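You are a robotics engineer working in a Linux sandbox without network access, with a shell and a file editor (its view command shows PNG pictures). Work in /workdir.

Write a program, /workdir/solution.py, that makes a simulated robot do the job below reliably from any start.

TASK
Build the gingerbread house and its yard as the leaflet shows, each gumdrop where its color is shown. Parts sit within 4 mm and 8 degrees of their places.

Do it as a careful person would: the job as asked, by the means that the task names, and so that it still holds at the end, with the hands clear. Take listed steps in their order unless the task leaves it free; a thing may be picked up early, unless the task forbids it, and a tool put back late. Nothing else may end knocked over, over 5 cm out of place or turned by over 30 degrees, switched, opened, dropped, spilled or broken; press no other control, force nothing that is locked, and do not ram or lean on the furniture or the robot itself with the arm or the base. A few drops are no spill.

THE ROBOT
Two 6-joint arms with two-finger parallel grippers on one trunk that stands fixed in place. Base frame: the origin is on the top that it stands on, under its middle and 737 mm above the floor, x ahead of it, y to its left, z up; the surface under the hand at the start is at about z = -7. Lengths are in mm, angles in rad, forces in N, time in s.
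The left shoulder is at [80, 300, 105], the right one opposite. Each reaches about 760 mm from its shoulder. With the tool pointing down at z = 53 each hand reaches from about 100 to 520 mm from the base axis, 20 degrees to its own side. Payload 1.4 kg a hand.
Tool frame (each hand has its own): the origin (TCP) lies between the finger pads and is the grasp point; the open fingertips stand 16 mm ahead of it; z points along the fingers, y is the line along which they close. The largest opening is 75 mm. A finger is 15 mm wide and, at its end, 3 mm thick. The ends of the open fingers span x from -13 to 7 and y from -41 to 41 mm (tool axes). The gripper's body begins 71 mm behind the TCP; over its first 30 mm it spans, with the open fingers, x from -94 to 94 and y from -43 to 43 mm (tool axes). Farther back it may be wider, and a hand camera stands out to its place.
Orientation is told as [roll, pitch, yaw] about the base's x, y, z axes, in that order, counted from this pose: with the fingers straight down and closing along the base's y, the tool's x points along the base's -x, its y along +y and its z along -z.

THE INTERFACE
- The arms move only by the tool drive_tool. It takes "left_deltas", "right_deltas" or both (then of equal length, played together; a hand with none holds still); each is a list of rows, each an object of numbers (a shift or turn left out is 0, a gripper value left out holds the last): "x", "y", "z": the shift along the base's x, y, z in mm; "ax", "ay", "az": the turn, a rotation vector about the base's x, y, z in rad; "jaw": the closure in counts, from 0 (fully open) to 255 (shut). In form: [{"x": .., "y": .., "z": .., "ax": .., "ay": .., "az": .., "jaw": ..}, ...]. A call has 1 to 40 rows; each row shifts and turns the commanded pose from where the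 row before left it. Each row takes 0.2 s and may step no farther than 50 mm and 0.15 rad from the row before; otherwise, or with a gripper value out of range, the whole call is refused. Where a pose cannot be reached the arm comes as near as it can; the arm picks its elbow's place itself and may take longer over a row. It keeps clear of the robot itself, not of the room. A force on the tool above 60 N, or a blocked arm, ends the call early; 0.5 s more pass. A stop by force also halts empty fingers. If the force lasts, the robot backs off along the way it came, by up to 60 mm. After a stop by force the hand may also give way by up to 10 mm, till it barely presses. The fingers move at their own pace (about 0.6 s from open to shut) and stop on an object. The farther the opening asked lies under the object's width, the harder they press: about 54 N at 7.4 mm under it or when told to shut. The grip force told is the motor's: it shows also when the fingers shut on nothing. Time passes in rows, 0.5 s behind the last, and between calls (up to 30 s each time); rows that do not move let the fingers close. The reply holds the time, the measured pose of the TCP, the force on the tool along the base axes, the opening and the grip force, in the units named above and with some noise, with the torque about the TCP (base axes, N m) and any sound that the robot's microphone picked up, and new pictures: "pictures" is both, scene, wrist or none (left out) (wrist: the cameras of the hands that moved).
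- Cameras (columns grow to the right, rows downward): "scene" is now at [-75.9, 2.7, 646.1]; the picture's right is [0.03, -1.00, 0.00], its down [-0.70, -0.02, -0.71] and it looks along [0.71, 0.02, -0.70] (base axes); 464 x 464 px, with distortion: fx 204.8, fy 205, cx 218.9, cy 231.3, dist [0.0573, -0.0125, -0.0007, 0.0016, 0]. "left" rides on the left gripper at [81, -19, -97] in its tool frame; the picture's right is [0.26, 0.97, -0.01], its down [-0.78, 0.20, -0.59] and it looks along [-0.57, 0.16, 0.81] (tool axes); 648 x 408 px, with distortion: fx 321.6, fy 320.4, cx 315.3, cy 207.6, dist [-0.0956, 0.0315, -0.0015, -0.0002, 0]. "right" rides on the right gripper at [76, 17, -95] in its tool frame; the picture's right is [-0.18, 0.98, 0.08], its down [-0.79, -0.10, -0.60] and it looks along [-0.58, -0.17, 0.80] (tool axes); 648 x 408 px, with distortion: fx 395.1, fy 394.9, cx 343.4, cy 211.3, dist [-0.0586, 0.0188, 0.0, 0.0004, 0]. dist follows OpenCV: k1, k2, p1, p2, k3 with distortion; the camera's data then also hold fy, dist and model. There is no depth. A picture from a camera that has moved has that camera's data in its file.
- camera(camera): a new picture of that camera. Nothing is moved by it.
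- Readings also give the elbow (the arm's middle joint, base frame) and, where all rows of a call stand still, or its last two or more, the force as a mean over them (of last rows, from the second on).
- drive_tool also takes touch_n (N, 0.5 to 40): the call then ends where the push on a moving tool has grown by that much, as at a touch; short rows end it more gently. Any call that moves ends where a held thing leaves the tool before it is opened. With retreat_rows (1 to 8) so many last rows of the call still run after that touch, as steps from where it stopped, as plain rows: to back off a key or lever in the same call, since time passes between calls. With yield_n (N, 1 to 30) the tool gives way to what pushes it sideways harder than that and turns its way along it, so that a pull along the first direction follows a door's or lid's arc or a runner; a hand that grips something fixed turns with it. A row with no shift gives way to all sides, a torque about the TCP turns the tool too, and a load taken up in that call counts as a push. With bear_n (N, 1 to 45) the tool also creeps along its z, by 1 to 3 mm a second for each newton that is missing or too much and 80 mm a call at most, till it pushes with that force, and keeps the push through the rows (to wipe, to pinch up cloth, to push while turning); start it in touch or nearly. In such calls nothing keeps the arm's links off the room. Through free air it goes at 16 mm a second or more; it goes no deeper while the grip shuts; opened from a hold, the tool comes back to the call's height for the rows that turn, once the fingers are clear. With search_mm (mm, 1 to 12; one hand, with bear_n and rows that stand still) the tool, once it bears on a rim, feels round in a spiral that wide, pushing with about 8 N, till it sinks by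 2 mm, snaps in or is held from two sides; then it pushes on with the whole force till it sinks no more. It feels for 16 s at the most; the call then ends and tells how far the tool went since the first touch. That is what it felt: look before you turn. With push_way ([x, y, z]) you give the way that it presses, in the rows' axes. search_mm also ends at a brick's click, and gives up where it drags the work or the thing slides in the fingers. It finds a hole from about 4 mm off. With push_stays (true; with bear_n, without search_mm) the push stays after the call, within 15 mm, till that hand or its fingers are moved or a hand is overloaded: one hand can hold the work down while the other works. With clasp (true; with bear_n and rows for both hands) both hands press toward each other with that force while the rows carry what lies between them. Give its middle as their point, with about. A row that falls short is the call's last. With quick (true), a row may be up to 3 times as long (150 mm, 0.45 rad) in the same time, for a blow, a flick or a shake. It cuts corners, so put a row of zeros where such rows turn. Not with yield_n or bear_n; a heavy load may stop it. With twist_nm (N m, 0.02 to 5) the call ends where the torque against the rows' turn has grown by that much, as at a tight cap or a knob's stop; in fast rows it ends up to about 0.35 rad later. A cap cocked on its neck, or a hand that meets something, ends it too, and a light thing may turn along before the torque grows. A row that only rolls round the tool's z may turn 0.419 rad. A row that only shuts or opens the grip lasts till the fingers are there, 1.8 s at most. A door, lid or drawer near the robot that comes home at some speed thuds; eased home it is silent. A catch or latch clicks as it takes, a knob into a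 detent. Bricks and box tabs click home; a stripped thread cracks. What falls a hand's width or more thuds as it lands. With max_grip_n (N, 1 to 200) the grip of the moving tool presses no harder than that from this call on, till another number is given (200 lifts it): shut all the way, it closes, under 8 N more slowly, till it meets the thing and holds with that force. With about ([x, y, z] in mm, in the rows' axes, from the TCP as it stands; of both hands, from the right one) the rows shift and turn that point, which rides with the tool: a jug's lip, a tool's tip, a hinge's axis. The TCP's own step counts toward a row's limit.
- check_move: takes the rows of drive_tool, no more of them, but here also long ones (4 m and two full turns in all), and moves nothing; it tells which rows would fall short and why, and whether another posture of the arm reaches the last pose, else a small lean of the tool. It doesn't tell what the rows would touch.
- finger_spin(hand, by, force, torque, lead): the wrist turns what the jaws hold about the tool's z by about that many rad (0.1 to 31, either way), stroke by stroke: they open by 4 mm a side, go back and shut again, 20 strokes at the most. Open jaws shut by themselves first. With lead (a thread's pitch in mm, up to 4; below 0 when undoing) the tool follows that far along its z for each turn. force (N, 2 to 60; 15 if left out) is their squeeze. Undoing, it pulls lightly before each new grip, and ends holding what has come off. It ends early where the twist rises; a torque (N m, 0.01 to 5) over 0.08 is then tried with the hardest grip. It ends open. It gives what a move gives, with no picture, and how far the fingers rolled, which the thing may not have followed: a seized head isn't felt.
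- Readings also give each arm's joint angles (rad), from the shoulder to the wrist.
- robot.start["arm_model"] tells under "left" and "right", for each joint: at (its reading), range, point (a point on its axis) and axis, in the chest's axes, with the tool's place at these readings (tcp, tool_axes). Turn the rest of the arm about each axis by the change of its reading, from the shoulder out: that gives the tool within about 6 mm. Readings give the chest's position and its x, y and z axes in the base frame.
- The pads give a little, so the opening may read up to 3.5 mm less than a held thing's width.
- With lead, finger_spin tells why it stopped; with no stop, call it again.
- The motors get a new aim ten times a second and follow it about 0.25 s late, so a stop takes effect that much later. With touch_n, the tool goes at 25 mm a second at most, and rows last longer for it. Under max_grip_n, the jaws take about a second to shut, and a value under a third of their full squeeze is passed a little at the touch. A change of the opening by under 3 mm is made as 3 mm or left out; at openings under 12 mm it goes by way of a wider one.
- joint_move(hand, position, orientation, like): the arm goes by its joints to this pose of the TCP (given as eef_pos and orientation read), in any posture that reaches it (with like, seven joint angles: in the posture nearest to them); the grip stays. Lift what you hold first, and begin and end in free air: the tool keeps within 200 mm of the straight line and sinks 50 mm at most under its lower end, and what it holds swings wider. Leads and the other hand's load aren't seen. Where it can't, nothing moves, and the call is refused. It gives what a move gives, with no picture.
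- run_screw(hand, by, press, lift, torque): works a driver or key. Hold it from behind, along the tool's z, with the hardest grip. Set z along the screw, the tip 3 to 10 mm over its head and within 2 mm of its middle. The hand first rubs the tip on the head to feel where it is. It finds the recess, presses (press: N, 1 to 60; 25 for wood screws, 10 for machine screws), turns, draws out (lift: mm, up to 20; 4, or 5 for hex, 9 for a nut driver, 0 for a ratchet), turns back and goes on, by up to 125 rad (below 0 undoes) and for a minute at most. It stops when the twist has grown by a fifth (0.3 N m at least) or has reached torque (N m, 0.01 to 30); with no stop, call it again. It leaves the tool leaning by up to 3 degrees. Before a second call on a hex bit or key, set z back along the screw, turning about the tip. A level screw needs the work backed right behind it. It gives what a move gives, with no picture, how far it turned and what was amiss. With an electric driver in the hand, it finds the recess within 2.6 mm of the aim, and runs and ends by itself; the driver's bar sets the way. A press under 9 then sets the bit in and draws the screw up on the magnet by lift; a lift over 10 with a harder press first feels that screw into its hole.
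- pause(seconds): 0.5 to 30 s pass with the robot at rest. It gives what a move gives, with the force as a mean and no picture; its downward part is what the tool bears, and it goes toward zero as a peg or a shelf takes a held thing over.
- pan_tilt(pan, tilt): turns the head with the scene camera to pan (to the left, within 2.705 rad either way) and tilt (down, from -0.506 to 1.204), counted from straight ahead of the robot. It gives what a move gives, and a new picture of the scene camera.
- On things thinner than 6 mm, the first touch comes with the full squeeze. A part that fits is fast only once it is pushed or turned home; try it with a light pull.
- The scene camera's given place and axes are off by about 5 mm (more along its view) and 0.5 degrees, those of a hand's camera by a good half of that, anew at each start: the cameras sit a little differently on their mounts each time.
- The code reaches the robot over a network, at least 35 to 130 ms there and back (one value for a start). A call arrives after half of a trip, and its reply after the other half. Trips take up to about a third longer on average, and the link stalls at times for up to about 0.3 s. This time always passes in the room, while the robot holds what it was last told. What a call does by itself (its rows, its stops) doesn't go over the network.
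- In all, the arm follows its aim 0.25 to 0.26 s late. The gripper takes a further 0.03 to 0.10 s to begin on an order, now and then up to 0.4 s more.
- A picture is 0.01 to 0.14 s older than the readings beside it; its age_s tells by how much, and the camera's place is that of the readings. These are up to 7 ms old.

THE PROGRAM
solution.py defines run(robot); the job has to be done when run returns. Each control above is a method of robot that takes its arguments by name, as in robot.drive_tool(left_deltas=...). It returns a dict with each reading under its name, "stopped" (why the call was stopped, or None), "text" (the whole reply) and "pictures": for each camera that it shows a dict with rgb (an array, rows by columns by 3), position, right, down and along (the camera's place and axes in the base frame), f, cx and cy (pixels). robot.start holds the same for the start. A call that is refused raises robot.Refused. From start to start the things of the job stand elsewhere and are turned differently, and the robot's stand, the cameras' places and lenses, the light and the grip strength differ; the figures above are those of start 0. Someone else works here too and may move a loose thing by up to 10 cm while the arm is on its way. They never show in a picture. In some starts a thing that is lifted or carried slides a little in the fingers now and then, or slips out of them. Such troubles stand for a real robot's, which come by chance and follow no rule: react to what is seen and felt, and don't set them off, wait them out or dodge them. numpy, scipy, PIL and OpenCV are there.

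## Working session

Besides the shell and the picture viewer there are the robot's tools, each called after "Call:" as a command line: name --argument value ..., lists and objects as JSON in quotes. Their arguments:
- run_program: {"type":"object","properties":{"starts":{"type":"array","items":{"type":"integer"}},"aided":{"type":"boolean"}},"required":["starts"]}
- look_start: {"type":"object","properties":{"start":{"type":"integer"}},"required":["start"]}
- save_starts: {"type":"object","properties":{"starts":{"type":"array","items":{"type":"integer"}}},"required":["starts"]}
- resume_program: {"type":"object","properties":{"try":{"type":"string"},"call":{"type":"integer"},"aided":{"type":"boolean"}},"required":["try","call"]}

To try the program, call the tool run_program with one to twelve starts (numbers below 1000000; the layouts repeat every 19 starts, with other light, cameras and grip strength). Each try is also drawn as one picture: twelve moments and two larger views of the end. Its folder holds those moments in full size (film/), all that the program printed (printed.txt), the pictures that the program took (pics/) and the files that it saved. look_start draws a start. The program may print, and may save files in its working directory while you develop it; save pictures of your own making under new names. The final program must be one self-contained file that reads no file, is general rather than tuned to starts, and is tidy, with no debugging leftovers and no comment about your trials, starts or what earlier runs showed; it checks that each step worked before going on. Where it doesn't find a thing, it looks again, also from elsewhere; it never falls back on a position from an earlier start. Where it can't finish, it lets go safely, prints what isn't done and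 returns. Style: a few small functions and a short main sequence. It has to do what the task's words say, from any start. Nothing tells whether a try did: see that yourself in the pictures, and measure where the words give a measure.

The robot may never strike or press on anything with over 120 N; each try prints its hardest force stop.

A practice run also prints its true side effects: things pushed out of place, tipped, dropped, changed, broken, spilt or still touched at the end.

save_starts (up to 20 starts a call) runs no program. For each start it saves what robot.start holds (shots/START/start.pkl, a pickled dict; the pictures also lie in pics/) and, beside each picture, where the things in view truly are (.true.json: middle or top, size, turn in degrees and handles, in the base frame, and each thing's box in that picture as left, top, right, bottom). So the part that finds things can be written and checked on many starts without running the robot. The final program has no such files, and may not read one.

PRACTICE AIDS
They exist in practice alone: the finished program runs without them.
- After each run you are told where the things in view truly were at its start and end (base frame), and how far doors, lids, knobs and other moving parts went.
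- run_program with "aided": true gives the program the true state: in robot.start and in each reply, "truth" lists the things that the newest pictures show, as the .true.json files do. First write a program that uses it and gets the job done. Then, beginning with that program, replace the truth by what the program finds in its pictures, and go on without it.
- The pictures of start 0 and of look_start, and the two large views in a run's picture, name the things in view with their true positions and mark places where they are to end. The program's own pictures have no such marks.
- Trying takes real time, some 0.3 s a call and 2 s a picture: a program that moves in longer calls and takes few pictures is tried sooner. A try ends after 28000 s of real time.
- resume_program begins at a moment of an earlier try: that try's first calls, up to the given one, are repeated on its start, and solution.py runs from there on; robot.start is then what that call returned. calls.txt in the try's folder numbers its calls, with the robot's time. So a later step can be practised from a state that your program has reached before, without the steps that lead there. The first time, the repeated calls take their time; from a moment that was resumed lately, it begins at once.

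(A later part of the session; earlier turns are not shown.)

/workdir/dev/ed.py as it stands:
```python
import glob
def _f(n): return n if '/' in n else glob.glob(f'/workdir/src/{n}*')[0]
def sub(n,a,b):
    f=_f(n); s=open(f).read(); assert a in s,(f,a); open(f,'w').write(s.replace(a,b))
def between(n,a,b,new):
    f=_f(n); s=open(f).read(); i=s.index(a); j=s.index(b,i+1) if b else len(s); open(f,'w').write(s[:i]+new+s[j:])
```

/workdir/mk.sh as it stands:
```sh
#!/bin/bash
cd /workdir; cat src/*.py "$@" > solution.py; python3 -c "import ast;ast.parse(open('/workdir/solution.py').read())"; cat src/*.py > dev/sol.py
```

```bash
cd /workdir && sed -n 1,60p src/70_plan.py && grep -n "TREE: Holds" old/src_057/70_plan.py
```

```text
# ---------------------------------------------------------------- planning how to hold a part

# Points of a finger's pad in the tool's frame, the share by which the fingers open, and a cost for holding a part so.
PADS = np.array([(-3, 0, 5, 1, 0), (-2, 0, 9, 1, 0.1), (-1.5, 0, 12, 1, 0.3), (-1.5, 0, 14, 1, 0.7), (2.5, 0, 13.5, 1, 0.8),
                 (-6.5, 0, 13.5, 1, 0.8), (-1.5, 0, 14, 0.6, 1.1), (3.5, 0, 14.5, 0.6, 1.5), (-7, 0, 14.5, 0.6, 1.5)])
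BACKED_OFF = pose(np.outer((0, 12, 24, 32, 40), -Z))

# The least force that holds a part, how far under its width the jaws are sent, and in how many steps they come up to it.
Grip = namedtuple("Grip", "force depth nudges")
FIRM = Grip(9, 2.55, 0)


class Holds:
    """All the ways in which the fingers can hold one kind of part.

    A pinch is: its point, the way across the part (degrees about z, from x, and out of level),
    the width there, how much wider the fingers may open, and a cost. The entry is the depth of the part's seat."""

    def __init__(self, symmetry, grip, entry, pinches):
        self.symmetries, self.grip, self.entry = turned(Z, np.arange(symmetry) * 2 * np.pi / symmetry), grip, entry
        flips = (-90, 90) if symmetry == 2 else [90]
        pinch, pad, flip, tilt = np.int32(grid(range(len(pinches)), range(len(PADS)), flips, range(-180, 180, 10))).T
        pinches, pads = np.array(pinches, float)[pinch], PADS[pad]
        across, slant, self.widths, wider, costs = pinches.T[3:]
        turns = turned(Z, np.radians(across + flip)) @ turned(X, np.radians(slant)) @ turned(Y, np.radians(tilt))
        self.tools = pose(pinches[:, :3]) @ turns @ FINGERS_DOWN @ pose(-pads[:, :3])
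        self.openings, self.costs = self.widths + wider * pads[:, 3], costs + pads[:, 4]


def faces(*points):
    return [(0, y, z, 0, 0, 6, 11, y / 60) for y, z in points]


def top_and_bottom(height, x=0, slant=90):
    return [(x, 0, height / 2, 0, side * slant, height, 8, 8.5 - slant / 20) for side in (1, -1)]


HOLDS = {GABLE: Holds(2, FIRM, 8, faces((0, 88), (20, 76), (53, 50)) + [(0, 53.15, 46, 90, 0, 21.1, 4, 4)]),
         WALL: Holds(2, FIRM, 72, faces((0, 56), (15, 56)) + [(0, 51.05, 22, 90, 0, 13.5, 4, 4)] + top_and_bottom(63.6)),
         FENCE: Holds(2, FIRM, 8, faces((0, 20), (13.65, 20)) + [(0, 0, 18, 90, 0, 63.6, 8, 4)] + top_and_bottom(30.8)),
         TREE: Holds(2, FIRM, 8, faces((0, 52), (0, 42)) + [(0, 0, 32, 90, 0, 32.6, 15, 4), (0, 0, 49, 90, 0, 22.4, 15, 4)]),
         ROOF: Holds(2, Grip(5.3, 1.55, 0), 7,
                     [(0, 0, 13, across, 0, 18.2, 11, 0) for across in range(0, 180, 15)] + [(0, 0, 3, 90, 0, 53.8, 10, 8)]),
         RIDGE: Holds(2, Grip(8.3, 2, 0), 11, [(x, 0, 6, 90, 0, 21, 10, x / 60) for x in (0, 20)] + top_and_bottom(8.7, 20)),
         CHIMNEY: Holds(24, Grip(1.7, 0.7, 0), 13, [(0, 0, z, 0, 0, 18.7, 11, 0) for z in (24, 30)]),
         PUMPKIN: Holds(24, Grip(1.5, 1.05, 3), 5, [(0, 0, 10.5, 0, slant, 28, 10, abs(slant) / 12) for slant in (0, -15, 15)]),
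         **dict.fromkeys(GUMDROPS.values(),
                         Holds(24, Grip(1.15, 1, 3), 5, [(0, 0, 10, 0, 0, 15.5, 10, 0)] + top_and_bottom(18.5, slant=74)))}


def backed_off(arm, tool):
    """The pose from which the hand comes in to a hold; it lies nearer where the arm is at its limits."""
    poses = tool @ BACKED_OFF
    return poses[2 + (arm.reach(poses[3:])[1] > 0.03).sum()]


class Site:
    """What it costs one arm to take hold of a part, or to let go of it, at one pose, with fingers so much askew."""

    def __init__(self, bench, arm, part, frame, askew):
37:         TREE: Holds(2, 13, 8, faces((0, 52), (0, 42)) + [(0, 0, 33, 90, 0, 32.6, 10, 4)]),
```

```bash
cd /workdir && PYTHONPATH=dev python3 -c "
from ed import *
sub('70', '[(0, 0, 32, 90, 0, 32.6, 15, 4), (0, 0, 49, 90, 0, 22.4, 15, 4)]', '[(0, 0, 32, 90, 0, 32.6, 15, 4)]')
" && ./mk.sh && rm -rf old/src_063 && cp -r src old/src_063 && wc -l solution.py && grep -n "TREE: Holds" solution.py
```

```text
2071 solution.py
1609:         TREE: Holds(2, FIRM, 8, faces((0, 52), (0, 42)) + [(0, 0, 32, 90, 0, 32.6, 15, 4)]),
```

Call:
run_program --starts '[400,401,402,403,404,405]'

```text
start 400: the program ran to its end; ended at 4534 s after 1728 calls; force stops 0; side effects: ginger red is still touched; picture: runs/063_start400/film.png
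truly, at the start (base frame, mm): gingerbread gable middle [362.0, 262.0, 58.0], turned 89.0 degrees; gingerbread wall middle [203.0, 265.0, 36.0], turned 86.0 degrees; gingerbread fence middle [365.0, 402.0, 19.0], turned 87.0 degrees; gingerbread roof middle [222.0, -194.0, 21.0], turned 82.0 degrees; gingerbread gable middle [411.0, 241.0, 58.0], turned 84.0 degrees; gingerbread wall middle [293.0, 264.0, 36.0], turned 89.0 degrees; gingerbread fence middle [434.0, 382.0, 19.0], turned 89.0 degrees; gingerbread roof middle [301.0, -223.0, 21.0], turned 89.0 degrees; chocolate ridge middle [400.0, -203.0, 16.0], turned -129.0 degrees; wafer chimney middle [463.0, -243.0, 24.0], turned -76.0 degrees; green gumdrop middle [462.0, -337.0, 12.0], turned 150.0 degrees; yellow gumdrop middle [153.0, -206.0, 12.0], turned 3.0 degrees; purple gumdrop middle [276.0, -380.0, 12.0], turned -44.0 degrees; marzipan pumpkin middle [403.0, -407.0, 16.0], turned 63.0 degrees; pastry work board middle [318.0, 24.0, 3.0], turned -91.0 degrees; iced cake board middle [283.0, 25.0, 11.0], turned -91.0 degrees
truly, at the end (base frame, mm): gingerbread gable middle [271.0, 25.0, 66.0], turned 89.0 degrees; gingerbread wall middle [314.0, 63.0, 44.0], turned 179.0 degrees; gingerbread fence middle [194.0, 109.0, 27.0], turned -91.0 degrees; gingerbread tree middle [311.0, -79.0, 47.0], turned 89.0 degrees; gingerbread roof middle [314.0, 64.0, 96.0], turned 179.0 degrees; gingerbread gable middle [355.0, 23.0, 66.0], turned 88.0 degrees; gingerbread wall middle [312.0, -16.0, 44.0], turned 179.0 degrees; gingerbread fence middle [191.0, -55.0, 27.0], turned -91.0 degrees; gingerbread tree middle [316.0, 128.0, 47.0], turned -91.0 degrees; gingerbread roof middle [313.0, -17.0, 96.0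], turned 179.0 degrees; chocolate ridge middle [313.0, 25.0, 115.0], turned 179.0 degrees; wafer chimney middle [314.0, 26.0, 129.0], turned -34.0 degrees; red gumdrop middle [326.0, -341.0, 275.0], turned 127.0 degrees; green gumdrop middle [462.0, -337.0, 12.0], turned 150.0 degrees; yellow gumdrop middle [153.0, -206.0, 12.0], turned 3.0 degrees; purple gumdrop middle [276.0, -380.0, 12.0], turned -44.0 degrees
Trying again: the tree isn't where it was.
Trying again: the tree isn't where it was.
Trying again: the tree isn't where it was.
Trying again: the red gumdrop slipped out of the fingers.
Stopped: the red gumdrop doesn't get to its place.
Not in place: red gumdrop, green gumdrop, yellow gumdrop, purple gumdrop.

start 401: the program ran to its end; ended at 2318 s after 1218 calls; force stops 0; side effects: none; picture: runs/063_start401/film.png
truly, at the start (base frame, mm): gingerbread gable middle [391.0, 214.0, 61.0], turned 94.0 degrees; gingerbread wall middle [276.0, 208.0, 39.0], turned 84.0 degrees; gingerbread fence middle [360.0, 370.0, 22.0], turned 87.0 degrees; gingerbread tree middle [222.0, 358.0, 41.0], turned 97.0 degrees; gingerbread roof middle [268.0, -263.0, 24.0], turned 76.0 degrees; gingerbread gable middle [444.0, 224.0, 61.0], turned 98.0 degrees; gingerbread wall middle [320.0, 227.0, 39.0], turned 93.0 degrees; gingerbread fence middle [438.0, 376.0, 22.0], turned 93.0 degrees; gingerbread tree middle [291.0, 350.0, 41.0], turned 75.0 degrees; gingerbread roof middle [367.0, -259.0, 24.0], turned 99.0 degrees; chocolate ridge middle [454.0, -236.0, 19.0], turned -87.0 degrees; wafer chimney middle [481.0, -382.0, 27.0], turned -117.0 degrees; red gumdrop middle [493.0, -420.0, 15.0], turned 36.0 degrees; purple gumdrop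 middle [504.0, -258.0, 15.0], turned 19.0 degrees; marzipan pumpkin middle [242.0, -338.0, 19.0], turned 169.0 degrees; iced cake board middle [328.0, -10.0, 14.0], turned -87.0 degrees
truly, at the end (base frame, mm): gingerbread gable middle [400.0, -6.0, 69.0], turned 93.0 degrees; gingerbread wall middle [361.0, -48.0, 46.0], turned 3.0 degrees; gingerbread fence middle [233.0, 65.0, 30.0], turned -87.0 degrees; gingerbread tree middle [363.0, -112.0, 49.0], turned 93.0 degrees; gingerbread roof middle [361.0, -49.0, 99.0], turned 3.0 degrees; gingerbread gable middle [316.0, -11.0, 69.0], turned 93.0 degrees; gingerbread wall middle [356.0, 30.0, 46.0], turned -177.0 degrees; gingerbread fence middle [242.0, -97.0, 30.0], turned -87.0 degrees; gingerbread tree middle [352.0, 93.0, 49.0], turned -87.0 degrees; gingerbread roof middle [357.0, 32.0, 99.0], turned -177.0 degrees; chocolate ridge middle [359.0, -7.0, 117.0], turned -177.0 degrees; wafer chimney middle [360.0, -7.0, 131.0], turned 0.0 degrees; red gumdrop middle [278.0, 7.0, 23.0], turned -20.0 degrees; green gumdrop middle [280.0, -34.0, 23.0], turned 53.0 degrees; yellow gumdrop middle [240.0, 4.0, 23.0], turned -134.0 degrees; purple gumdrop middle [243.0, -35.0, 23.0], turned 56.0 degrees
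Trying again: the chimney doesn't go into its place.
The house and its yard are built.

start 402: the program ran to its end; ended at 2312 s after 1138 calls; force stops 0; side effects: none; picture: runs/063_start402/film.png
truly, at the start (base frame, mm): gingerbread gable middle [369.0, 129.0, 59.0], turned 74.0 degrees; gingerbread wall middle [257.0, 138.0, 36.0], turned 85.0 degrees; gingerbread fence middle [407.0, 273.0, 20.0], turned 86.0 degrees; gingerbread tree middle [250.0, 285.0, 39.0], turned 99.0 degrees; gingerbread roof middle [219.0, -345.0, 22.0], turned 84.0 degrees; gingerbread gable middle [464.0, 121.0, 59.0], turned 85.0 degrees; gingerbread wall middle [326.0, 132.0, 36.0], turned 85.0 degrees; gingerbread fence middle [451.0, 272.0, 20.0], turned 97.0 degrees; gingerbread tree middle [314.0, 253.0, 39.0], turned 97.0 degrees; gingerbread roof middle [297.0, -351.0, 22.0], turned 86.0 degrees; chocolate ridge middle [383.0, -327.0, 17.0], turned 74.0 degrees; wafer chimney middle [161.0, -491.0, 25.0], turned 3.0 degrees; red gumdrop middle [158.0, -461.0, 13.0], turned -49.0 degrees; purple gumdrop middle [420.0, -482.0, 13.0], turned -32.0 degrees; pastry work board middle [336.0, -107.0, 4.0], turned -95.0 degrees; iced cake board middle [301.0, -104.0, 12.0], turned -95.0 degrees
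truly, at the end (base frame, mm): gingerbread gable middle [373.0, -110.0, 67.0], turned 85.0 degrees; gingerbread wall middle [335.0, -67.0, 44.0], turned -4.0 degrees; gingerbread fence middle [217.0, -16.0, 27.0], turned 85.0 degrees; gingerbread tree middle [323.0, -210.0, 47.0], turned 85.0 degrees; gingerbread roof middle [327.0, -147.0, 97.0], turned 175.0 degrees; gingerbread gable middle [290.0, -103.0, 67.0], turned 85.0 degrees; gingerbread wall middle [328.0, -147.0, 44.0], turned -4.0 degrees; gingerbread fence middle [203.0, -178.0, 27.0], turned 86.0 degrees; gingerbread tree middle [339.0, -4.0, 47.0], turned 85.0 degrees; gingerbread roof middle [334.0, -66.0, 97.0], turned 175.0 degrees; chocolate ridge middle [331.0, -107.0, 115.0], turned -5.0 degrees; wafer chimney middle [331.0, -107.0, 129.0], turned 132.0 degrees; red gumdrop middle [253.0, -80.0, 21.0], turned 65.0 degrees; green gumdrop middle [250.0, -120.0, 21.0], turned 107.0 degrees; yellow gumdrop middle [215.0, -77.0, 21.0], turned -87.0 degrees; purple gumdrop middle [212.0, -117.0, 21.0], turned 142.0 degrees
Trying again: the fence slipped out of the fingers.
The house and its yard are built.

start 403: the program ran to its end; ended at 2152 s after 1078 calls; force stops 0; side effects: none; picture: runs/063_start403/film.png
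truly, at the start (base frame, mm): gingerbread gable middle [410.0, 227.0, 53.0], turned 84.0 degrees; gingerbread wall middle [293.0, 235.0, 32.0], turned 85.0 degrees; gingerbread fence middle [425.0, 357.0, 16.0], turned 84.0 degrees; gingerbread tree middle [311.0, 376.0, 35.0], turned 90.0 degrees; gingerbread roof middle [213.0, -199.0, 19.0], turned -95.0 degrees; gingerbread gable middle [454.0, 214.0, 53.0], turned 84.0 degrees; gingerbread wall middle [361.0, 226.0, 32.0], turned 75.0 degrees; gingerbread fence middle [475.0, 330.0, 16.0], turned 88.0 degrees; gingerbread tree middle [345.0, 363.0, 35.0], turned 80.0 degrees; gingerbread roof middle [321.0, -193.0, 19.0], turned 84.0 degrees; chocolate ridge middle [391.0, -202.0, 14.0], turned 79.0 degrees; wafer chimney middle [438.0, -91.0, 22.0], turned -164.0 degrees; red gumdrop middle [280.0, -388.0, 10.0], turned 19.0 degrees; green gumdrop middle [368.0, -426.0, -1.0], turned -42.0 degrees; yellow gumdrop middle [449.0, -202.0, 10.0], turned 110.0 degrees; purple gumdrop middle [344.0, -376.0, 10.0], turned -57.0 degrees
truly, at the end (base frame, mm): gingerbread gable middle [304.0, 12.0, 61.0], turned 84.0 degrees; gingerbread wall middle [347.0, 45.0, 40.0], turned 174.0 degrees; gingerbread fence middle [239.0, 97.0, 24.0], turned -96.0 degrees; gingerbread tree middle [333.0, -88.0, 43.0], turned 84.0 degrees; gingerbread roof middle [341.0, -30.0, 89.0], turned -6.0 degrees; gingerbread gable middle [382.0, 4.0, 61.0], turned 84.0 degrees; gingerbread wall middle [339.0, -29.0, 40.0], turned -7.0 degrees; gingerbread fence middle [222.0, -55.0, 24.0], turned 84.0 degrees; gingerbread tree middle [355.0, 104.0, 43.0], turned -96.0 degrees; gingerbread roof middle [348.0, 46.0, 89.0], turned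 174.0 degrees; chocolate ridge middle [344.0, 9.0, 107.0], turned -6.0 degrees; wafer chimney middle [345.0, 10.0, 120.0], turned -146.0 degrees; red gumdrop middle [272.0, 34.0, 18.0], turned -28.0 degrees; green gumdrop middle [268.0, -2.0, 18.0], turned -162.0 degrees; yellow gumdrop middle [236.0, 38.0, 18.0], turned 107.0 degrees; purple gumdrop middle [232.0, 3.0, 18.0], turned 17.0 degrees
Trying again: the tree isn't where it was.
The house and its yard are built.

start 404: the program ran to its end; ended at 3002 s after 1404 calls; force stops 0; side effects: none; picture: runs/063_start404/film.png
truly, at the start (base frame, mm): gingerbread gable middle [410.0, 200.0, 62.0], turned 93.0 degrees; gingerbread wall middle [279.0, 193.0, 41.0], turned 93.0 degrees; gingerbread fence middle [401.0, 345.0, 25.0], turned 95.0 degrees; gingerbread tree middle [294.0, 324.0, 44.0], turned -99.0 degrees; gingerbread roof middle [303.0, -260.0, 27.0], turned -85.0 degrees; gingerbread gable middle [462.0, 199.0, 62.0], turned 96.0 degrees; gingerbread wall middle [345.0, 196.0, 41.0], turned 93.0 degrees; gingerbread fence middle [453.0, 332.0, 25.0], turned 98.0 degrees; gingerbread tree middle [337.0, 327.0, 44.0], turned 93.0 degrees; gingerbread roof middle [380.0, -262.0, 27.0], turned 98.0 degrees; chocolate ridge middle [478.0, -243.0, 23.0], turned 87.0 degrees; wafer chimney middle [511.0, -288.0, 30.0], turned -120.0 degrees; yellow gumdrop middle [541.0, -103.0, 19.0], turned 178.0 degrees; purple gumdrop middle [501.0, -169.0, 19.0], turned -57.0 degrees; marzipan pumpkin middle [439.0, -344.0, 23.0], turned -20.0 degrees; iced cake board middle [352.0, -28.0, 18.0], turned -87.0 degrees
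truly, at the end (base frame, mm): gingerbread gable middle [419.0, -24.0, 69.0], turned 93.0 degrees; gingerbread wall middle [378.0, 12.0, 48.0], turned -177.0 degrees; gingerbread fence middle [262.0, 44.0, 33.0], turned 93.0 degrees; gingerbread tree middle [386.0, -124.0, 51.0], turned -87.0 degrees; gingerbread roof middle [383.0, -64.0, 98.0], turned -177.0 degrees; gingerbread gable middle [341.0, -28.0, 69.0], turned 93.0 degrees; gingerbread wall middle [382.0, -64.0, 48.0], turned -177.0 degrees; gingerbread fence middle [271.0, -110.0, 33.0], turned 93.0 degrees; gingerbread tree middle [375.0, 70.0, 51.0], turned -87.0 degrees; gingerbread roof middle [378.0, 12.0, 98.0], turned -177.0 degrees; chocolate ridge middle [381.0, -25.0, 115.0], turned 3.0 degrees; wafer chimney middle [381.0, -25.0, 128.0], turned -68.0 degrees; red gumdrop middle [305.0, -12.0, 26.0], turned 78.0 degrees; green gumdrop middle [306.0, -50.0, 26.0], turned -166.0 degrees; yellow gumdrop middle [270.0, -13.0, 26.0], turned -120.0 degrees; purple gumdrop middle [271.0, -51.0, 26.0], turned 160.0 degrees
Trying again: no hand can take the ridge to its place.
The house and its yard are built.

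start 405: the program ran to its end; ended at 2837 s after 1427 calls; force stops 0; side effects: none; picture: runs/063_start405/film.png
truly, at the start (base frame, mm): gingerbread gable middle [333.0, 216.0, 56.0], turned 90.0 degrees; gingerbread wall middle [214.0, 206.0, 34.0], turned -88.0 degrees; gingerbread fence middle [328.0, 342.0, 18.0], turned 89.0 degrees; gingerbread tree middle [213.0, 340.0, 37.0], turned 91.0 degrees; gingerbread roof middle [234.0, -250.0, 20.0], turned 98.0 degrees; gingerbread gable middle [433.0, 201.0, 56.0], turned 96.0 degrees; gingerbread wall middle [281.0, 207.0, 34.0], turned 91.0 degrees; gingerbread fence middle [414.0, 342.0, 18.0], turned 89.0 degrees; gingerbread tree middle [294.0, 328.0, 37.0], turned 99.0 degrees; gingerbread roof middle [319.0, -236.0, 20.0], turned 98.0 degrees; chocolate ridge middle [384.0, -253.0, 15.0], turned 87.0 degrees; wafer chimney middle [175.0, -246.0, 23.0], turned -81.0 degrees; red gumdrop middle [485.0, -402.0, -1.0], turned -99.0 degrees; yellow gumdrop middle [453.0, -165.0, 12.0], turned 102.0 degrees; purple gumdrop middle [425.0, -249.0, 12.0], turned 40.0 degrees; marzipan pumpkin middle [162.0, -466.0, 4.0], turned 144.0 degrees
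truly, at the end (base frame, mm): gingerbread gable middle [267.0, -23.0, 63.0], turned 91.0 degrees; gingerbread wall middle [307.0, 15.0, 42.0], turned 1.0 degrees; gingerbread fence middle [190.0, 55.0, 25.0], turned -89.0 degrees; gingerbread tree middle [309.0, -123.0, 45.0], turned -89.0 degrees; gingerbread roof middle [308.0, -62.0, 92.0], turned 1.0 degrees; gingerbread gable middle [347.0, -22.0, 63.0], turned 91.0 degrees; gingerbread wall middle [307.0, -61.0, 42.0], turned 1.0 degrees; gingerbread fence middle [191.0, -101.0, 25.0], turned -89.0 degrees; gingerbread tree middle [307.0, 76.0, 45.0], turned 91.0 degrees; gingerbread roof middle [309.0, 16.0, 92.0], turned -179.0 degrees; chocolate ridge middle [308.0, -23.0, 110.0], turned 1.0 degrees; wafer chimney middle [307.0, -23.0, 124.0], turned -91.0 degrees; red gumdrop middle [231.0, -4.0, 19.0], turned 119.0 degrees; green gumdrop middle [230.0, -43.0, 19.0], turned 24.0 degrees; yellow gumdrop middle [194.0, -5.0, 19.0], turned 15.0 degrees; purple gumdrop middle [194.0, -44.0, 19.0], turned 23.0 degrees
The house and its yard are built.
```

View /workdir/runs/063_start400/film.png

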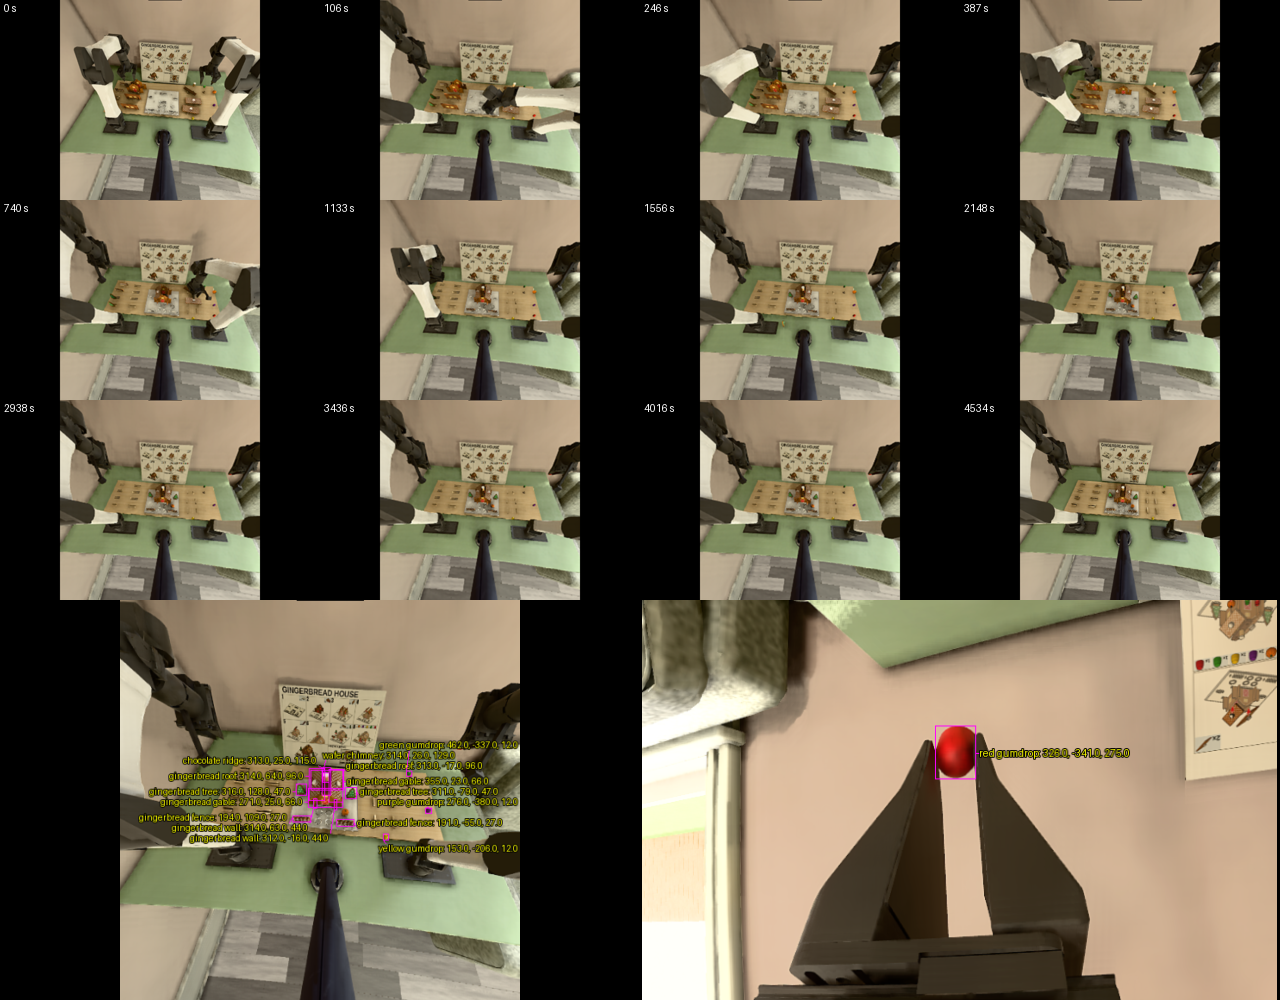

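```bash
cd /workdir && ls runs/063_start400 && ls runs/063_start400/pics | wc -l && ls runs/063_start400/pics | tail -30 && tail -5 runs/063_start400/calls.txt | cut -c1-400; cat src/80_handle.py src/90_main.py
```

```text
calls.txt
film
film.png
pics
printed.txt
solution.py
1054
935_right.json
935_right.png
937_right.json
937_right.png
939_right.json
939_right.png
947_right.json
947_right.png
971_right.json
971_right.png
972_left.json
972_left.png
974_right.json
974_right.png
975_left.json
975_left.png
982_right.json
982_right.png
983_left.json
983_left.png
986_right.json
986_right.png
988_right.json
988_right.png
990_right.json
990_right.png
993_right.json
993_right.png
995_right.json
995_right.png
1724 4519.8 s drive_tool
1725 4519.9 s camera
1726 4528.0 s drive_tool
1727 4528.2 s camera
1728 4533.7 s drive_tool
# ---------------------------------------------------------------- taking and putting

def take(bench, part, leg):
    """Grip a part as the leg tells, and lift it."""
    arm = leg.arm
    bench.make_room(arm)
    arm.gauge_jaws(leg.opening)
    bench.travel(arm, arm.joints_for(backed_off(arm, part.pose @ leg.hold)))
    arm.settle(backed_off(arm, part.pose @ leg.hold) @ pose(4 * Z), 1.5)
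    view = bench.picture(arm)
    view.slack = 0.5
    found = Search(part.shape, [view], bench.others(part)).judge(part.pose, (1.5, 1.5, 0.4, 0.003, 0.003, 0.02))
    if found.merit < 0.22 or norm(found.middle - part.middle) > 5:
        raise Trouble(f"the {part.shape.name} isn't where it was")
    part.pose = found.pose
    try:
        for short, tolerance in ((18, 3), (10, 3), (3, 1.5), (0, 0.7)):
            arm.settle(part.pose @ leg.hold @ pose(-short * Z), tolerance)
        arm.relieve()
        if not arm.squeeze(leg.width, HOLDS[part.shape].grip):
            raise Trouble(f"the fingers missed the {part.shape.name}")
        arm.held, arm.grip, arm.width = part, leg.grip, leg.width
        arm.settle(sized(leg.lifts[0], 0.5) @ part.pose @ leg.hold, 8)
    except Trouble:
        let_go(arm, leg.opening)
        raise
    arm.slide_to(leg.lifts[0] @ found.pose @ leg.hold, 6)


def let_go(arm, opening):
    arm.held = None
    arm.set_jaws(opening)
    arm.slide_to(backed_off(arm, arm.tool), 6)


def close_search(bench, part, watchers):
    """A search for a part in new pictures. The chimney's place is reckoned from the ridge, wherever that lies."""
    views = [located(bench, bench.picture(arm)) for arm in watchers]
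    for view, ridge in itertools.product(views, bench.parts):
        if part.shape is CHIMNEY and ridge.shape is RIDGE and norm(ridge.middle - part.middle) < 60:
            seen = fit_edges(RIDGE, ridge.pose, [view], bench.others(ridge), (4, 4, 2.5, 0.01, 0.01, 0.01), ridge.pose)
            if seen.fit.quality > 0.35:
                view.pose, view.slack = pose(RIDGE_AT - seen.pose[:3, 3]) @ view.pose, 0.5
    return Search(part.shape, views, bench.others(part))


def refit_grip(search, tool, frame, flat):
    """The best fit for a held part, which may have slid or turned between the pads."""
    def unpinched(frames):
        return barred(search.shape.distance(carry(inv(frames) @ tool, PADS[:, :3])).min(-1) > 1)

    def demerit(fit):
        change = norm(twist(inv(pads) @ fit.pose @ inv(frame) @ pads) * np.repeat((0.005, 0.6), 3))
        return unpinched(fit.pose) + change - fit.fit.quality - 0.3 * max(fit.match, 0)

    def fits(starts):
        return [search.judge(start, (3, 1.5, 3, askew, 0.04, askew), pads) for start in starts]

    def slipped(shift, count):
        turns = RANDOM.normal(0, 0.25 * Y, (count, 3)) * RANDOM.integers(2, size=(count, 1))
        return pads @ pose(RANDOM.normal(0, (shift, 0, shift), (count, 3)), turns) @ inv(pads) @ frame

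    pads, askew = tool @ pose(9 * Z), 0.002 if flat else 0.03
    frames = np.r_[pads @ pose(np.outer((0, 4, 8), -tool[2, :3] * (1, 0, 1))) @ inv(pads) @ frame, slipped(6, 1500)]
    rated = frames[np.argsort(unpinched(frames) - search.rate(frames, 300)[0])[:4]]
    best = min(fits([*frames[:3], *rated]), key=demerit)
    rivals = fits(slipped(2, 50)) if best.fit.quality < 0.42 else []
    return min([best, *rivals], key=lambda fit: demerit(fit) - 0.04 * (fit is best))


def measure_grip(bench, arm, watchers):
    """Correct the pose of the held part, which gives a little in the grip, if the cameras can make it out."""
    give = inv(arm.grip) @ np.diag([1, np.clip(arm.opening * arm.per_mm / arm.width, 0.92, 1), 1, 1]) @ arm.grip
    found = refit_grip(close_search(bench, arm.held, watchers), arm.tool, arm.held.pose @ give, arm.width < 8)
    if found.likely or found.fit.quality > 0.28:
        arm.held.pose = found.pose @ inv(give)
        arm.grip = inv(arm.tool) @ arm.held.pose


def post_watcher(bench, arm, end):
    """Bring the other hand's camera to where it sees the part go to its end; gives the arms that can see it."""
    watcher, part = bench.other(arm), Thing(arm.held.shape, pose(15 * Z) @ end)
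    tool = end @ inv(arm.grip)
    postures = np.r_[[arm.joints], arm.joints_for(np.array([tool, backed_off(arm, tool)]))]
    own_way = unit(part.middle - (tool @ arm.mount)[:3, 3])
    dislike = (hiddenness(part, bench.others(arm.held) + [arm.as_thing(joints) for joints in postures[:2]])
               + 2 * (WAYS @ own_way) ** 2 + 2 * abs(WAYS[:, 2] + 0.65))
    for swell in (1.4, 1.9):
        with suppress(Trouble):
            with bench.avoiding([arm.as_thing(joints, swell) for joints in postures]):
                joints = bench.viewpoint(watcher, part.middle, 170 + 1.3 * norm(part.shape.high - part.shape.middle), dislike)
            bench.travel(watcher, joints)
            if "other arm" not in arm.robot.check_move(**{arm.side + "_deltas": arm.rows_for(postures)})["text"]:
                return [arm, watcher]
    bench.park(watcher)
    return [arm]


def lower(arm, end):
    """Lower the held part to its end, and wiggle a firmly held one where it catches; True if it got there."""
    def height():
        return arm.held.pose[2, 3] - end[2, 3]

    seat, aside = end @ inv(arm.grip), ground(end[:3, 3]) < 0
    wiggles = [1.0, 2.0] if HOLDS[arm.held.shape].grip.force > 5 else []
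    for _ in range(40):
        aim = max(height() - 4, -1.5)
        arm.slide_to(pose(aim * Z) @ seat, 3)
        if height() < 0.3 or aim + 1.5 < height() < 2.8 or aside and aim + 2.8 < height() < 7:
            return True
        if height() < aim + 1.5:
            arm.trim(0.2)
        elif height() > aim + 2.8:
            if not wiggles:
                break
            angles = np.linspace(0, 2 * np.pi, 9)
            arm.follow(arm.joints_for(pose(table(wiggles.pop(0) * np.c_[np.cos(angles), np.sin(angles)], aim)) @ seat))
    return False


def least_rise(arm, tool, opening, things, most):
    """The least lift of the tool that lets the fingers move clear of the things, between the grip and an opening."""
    lifts = pose(np.linspace(0 * Z, most * Z, 7))
    joints = arm.joints_for(lifts @ tool)[:, None].repeat(4, 1)
    return lifts[clearance(things, *arm.balls(joints, np.linspace(arm.width - 1, opening, 4)), 3.5).min(1).argmax()]


def release(bench, arm, opening, watchers):
    """Let go of the held part; True if it is then seen. If it has clung to a finger, it is held again."""
    part = arm.held
    let_go(arm, opening)
    found = close_search(bench, part, watchers).judge(part.pose, SETTLED)
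    part.pose = found.pose
    if found.fit.quality < 0.4:
        arm.slide_to(least_rise(arm, pose(-3 * Z) @ arm.tool, opening, [part], 24) @ arm.tool)
        if arm.squeeze(arm.width, HOLDS[part.shape].grip):
            arm.held = part
    return found.likely


def put(bench, arm, end, lift, opening):
    """Set the held part down at a pose, under the eyes of both cameras; True if it is then seen there."""
    part, misses = arm.held, 0
    bench.make_room(arm)
    bench.travel(arm, arm.joints_for(lift @ end @ inv(arm.grip)))
    watchers = post_watcher(bench, arm, end)
    for _ in range(12):
        aim = pose(min(misses, 1) * turned(Z, 2.4 * misses)[:3, 0]) @ end
        hover = pose((HOLDS[part.shape].entry + 3) * Z) @ aim
        measure_grip(bench, arm, watchers)
        aligned = norm(step_between(part.pose, hover)[:3]) < 1.5
        arm.settle(hover @ inv(arm.grip))
        if aligned:
            if lower(arm, least_rise(arm, aim @ inv(arm.grip), opening, bench.cake, 3) @ aim):
                seen = release(bench, arm, opening, watchers)
                if not arm.held:
                    return seen
            arm.settle(hover @ inv(arm.grip))
            misses += 1
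    raise Trouble(f"the {part.shape.name} doesn't go into its place")


def set_aside(bench, arm):
    """Set the held part down on a free spot, just as it is held."""
    part, tries = arm.held, 0
    bench.make_room(arm)
    for stage in stages(bench, part) @ grounded(part.shape, part.pose):
        tools = pose(np.outer((4, 30), Z)) @ stage @ inv(arm.grip)
        joints, margins = arm.reach(tools)
        if margins.min() > 0.1 and bench.gaps(arm, joints).min() > 0:
            bench.travel(arm, joints[1])
            tries += 1
            if lower(arm, stage) or tries == 3:
                return let_go(arm, arm.opening + 10)
            arm.slide_to(tools[1])


# ---------------------------------------------------------------- the job

BEARS = {GABLE: (WALL, ROOF, RIDGE), WALL: (ROOF,), RIDGE: (CHIMNEY,)}
HUNG_ON_A_BEAD = turned(Z, np.arange(8) * np.pi / 4) @ pose(6.8 * X, 0.24 * Y) @ pose(-8 * X)


def sits(part, goal):
    """Whether a part is well at its goal, in one of its symmetric turns."""
    off = inv(goal) @ part.pose
    cosines = [off[2, 2]] + [abs(off[0, 0])] * (len(HOLDS[part.shape].symmetries) == 2)
    return norm(carry(off, part.shape.middle) - part.shape.middle) < 3.3 and min(cosines) > np.cos(np.radians(7))


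def leans(bench, part, goal, views=()):
    """Whether a round part hangs on a bead of its ring; it is looked at from more sides till it clearly stands upright."""
    def fitted(frame):
        return fit_edges(part.shape, frame, views, others + bench.cake[1:], (1, 1, 0.3, 0.01, 0.01, 0.01), pose(part.middle))

    if part.shape not in (PUMPKIN, *GUMDROPS.values()):
        return False
    others, views = bench.others(part), list(views)
    for count, lead in ((2 - len(views), 0.06), (1, 0.06), (1, 0.04), (1, 0)):
        for _ in range(count):
            views.append(located(bench, look_at(bench, part, others, views)))
        tipped = max(map(fitted, goal @ HUNG_ON_A_BEAD), key=lambda thing: thing.fit.quality)
        if fitted(goal).fit.quality > tipped.fit.quality + lead:
            return False
    part.pose = tipped.pose
    return True


def spare_part(bench, place, plan):
    """The nearest of the loose parts that fit a place."""
    spare = [part for part in bench.parts if part.shape is place.kind and all(part is not each.part for each in plan)]
    return min(spare, key=lambda each: norm(each.middle - place.goal[:3, 3]), default=None)


def advance(bench, place, part):
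    """Take a part one leg toward its place; True once it is seen to sit there."""
    follow_cake(bench, -1 if part and part.middle[1] < 0 else 1)
    if part is None:
        find_parts(bench, NEAR_BOARD, 6)
    elif place.tries % 5 == 0 or not inspect(bench, part):
        look_again(bench, part)
    elif sits(part, place.goal) and not leans(bench, part, place.goal):
        return True
    else:
        leg = plan_move(bench, part, place.goal)
        take(bench, part, leg)
        seen = put(bench, leg.arm, leg.end, leg.lifts[1], leg.opening)
        return seen and sits(part, place.goal) and not leans(bench, part, place.goal)
    return False


def clear_hands(bench):
    """Set down what a hand still holds, and take both hands away."""
    for arm in sorted(bench.arms * 3, key=lambda each: not each.held):
        with suppress(Trouble):
            if arm.held:
                set_aside(bench, arm)
            bench.park(arm)
            arm.rezero()


def review(bench, plan):
    """Look the work over; a part that doesn't sit any more is loose again, unless it bears another one."""
    views, filled = [], [place for place in plan if place.part]
    with suppress(Trouble):
        follow_cake(bench, 1)
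    for point in grid([-60], (70, -70), [20]).repeat(2, 0) + np.outer((0, 90, 0, 90), X):
        with suppress(Trouble):
            views.append(located(bench, overview(bench, point, views)))
    for place in filled:
        part, goal = place.part, place.goal
        found = views and Search(place.kind, views, bench.others(part)).judge(part.pose, SETTLED)
        with suppress(Trouble):
            there = found and found.likely and sits(found, goal) or inspect(bench, part) and sits(part, goal)
            place.done = there and not leans(bench, part, goal, views)
        if not place.done and not any(each.kind in BEARS.get(place.kind, ()) for each in filled):
            place.part = None


def build(bench, plan):
    """Fill the places in their order, and look the work over after each mishap and at the end."""
    while place := next((each for each in plan if not each.part), None):
        place.tries += 1
        if place.tries > 16 or any(arm.held for arm in bench.arms):
            raise Trouble(f"the {place.kind.name} doesn't get to its place")
        part = spare_part(bench, place, plan)
        try:
            place.done = advance(bench, place, part)
        except Trouble as trouble:
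            print(f"Trying again: {trouble}.")
            for arm in bench.arms:
                arm.failed.append(arm.meant)
            clear_hands(bench)
            review(bench, plan)
        if place.done:
            place.part = part
            for arm in bench.arms:
                arm.failed.clear()
            if all(each.part for each in plan):
                review(bench, plan)


def run(robot):
    bench, plan = Bench(robot), places(GUMDROPS)
    try:
        survey(bench)
        plan = places(read_leaflet(bench))
        build(bench, plan)
    except (Trouble, robot.Refused) as trouble:
        print(f"Stopped: {trouble}.")
    clear_hands(bench)
    missing = [place.kind.name for place in plan if not place.done]
    print("Not in place: " + ", ".join(missing) + "." if missing else "The house and its yard are built.")
```

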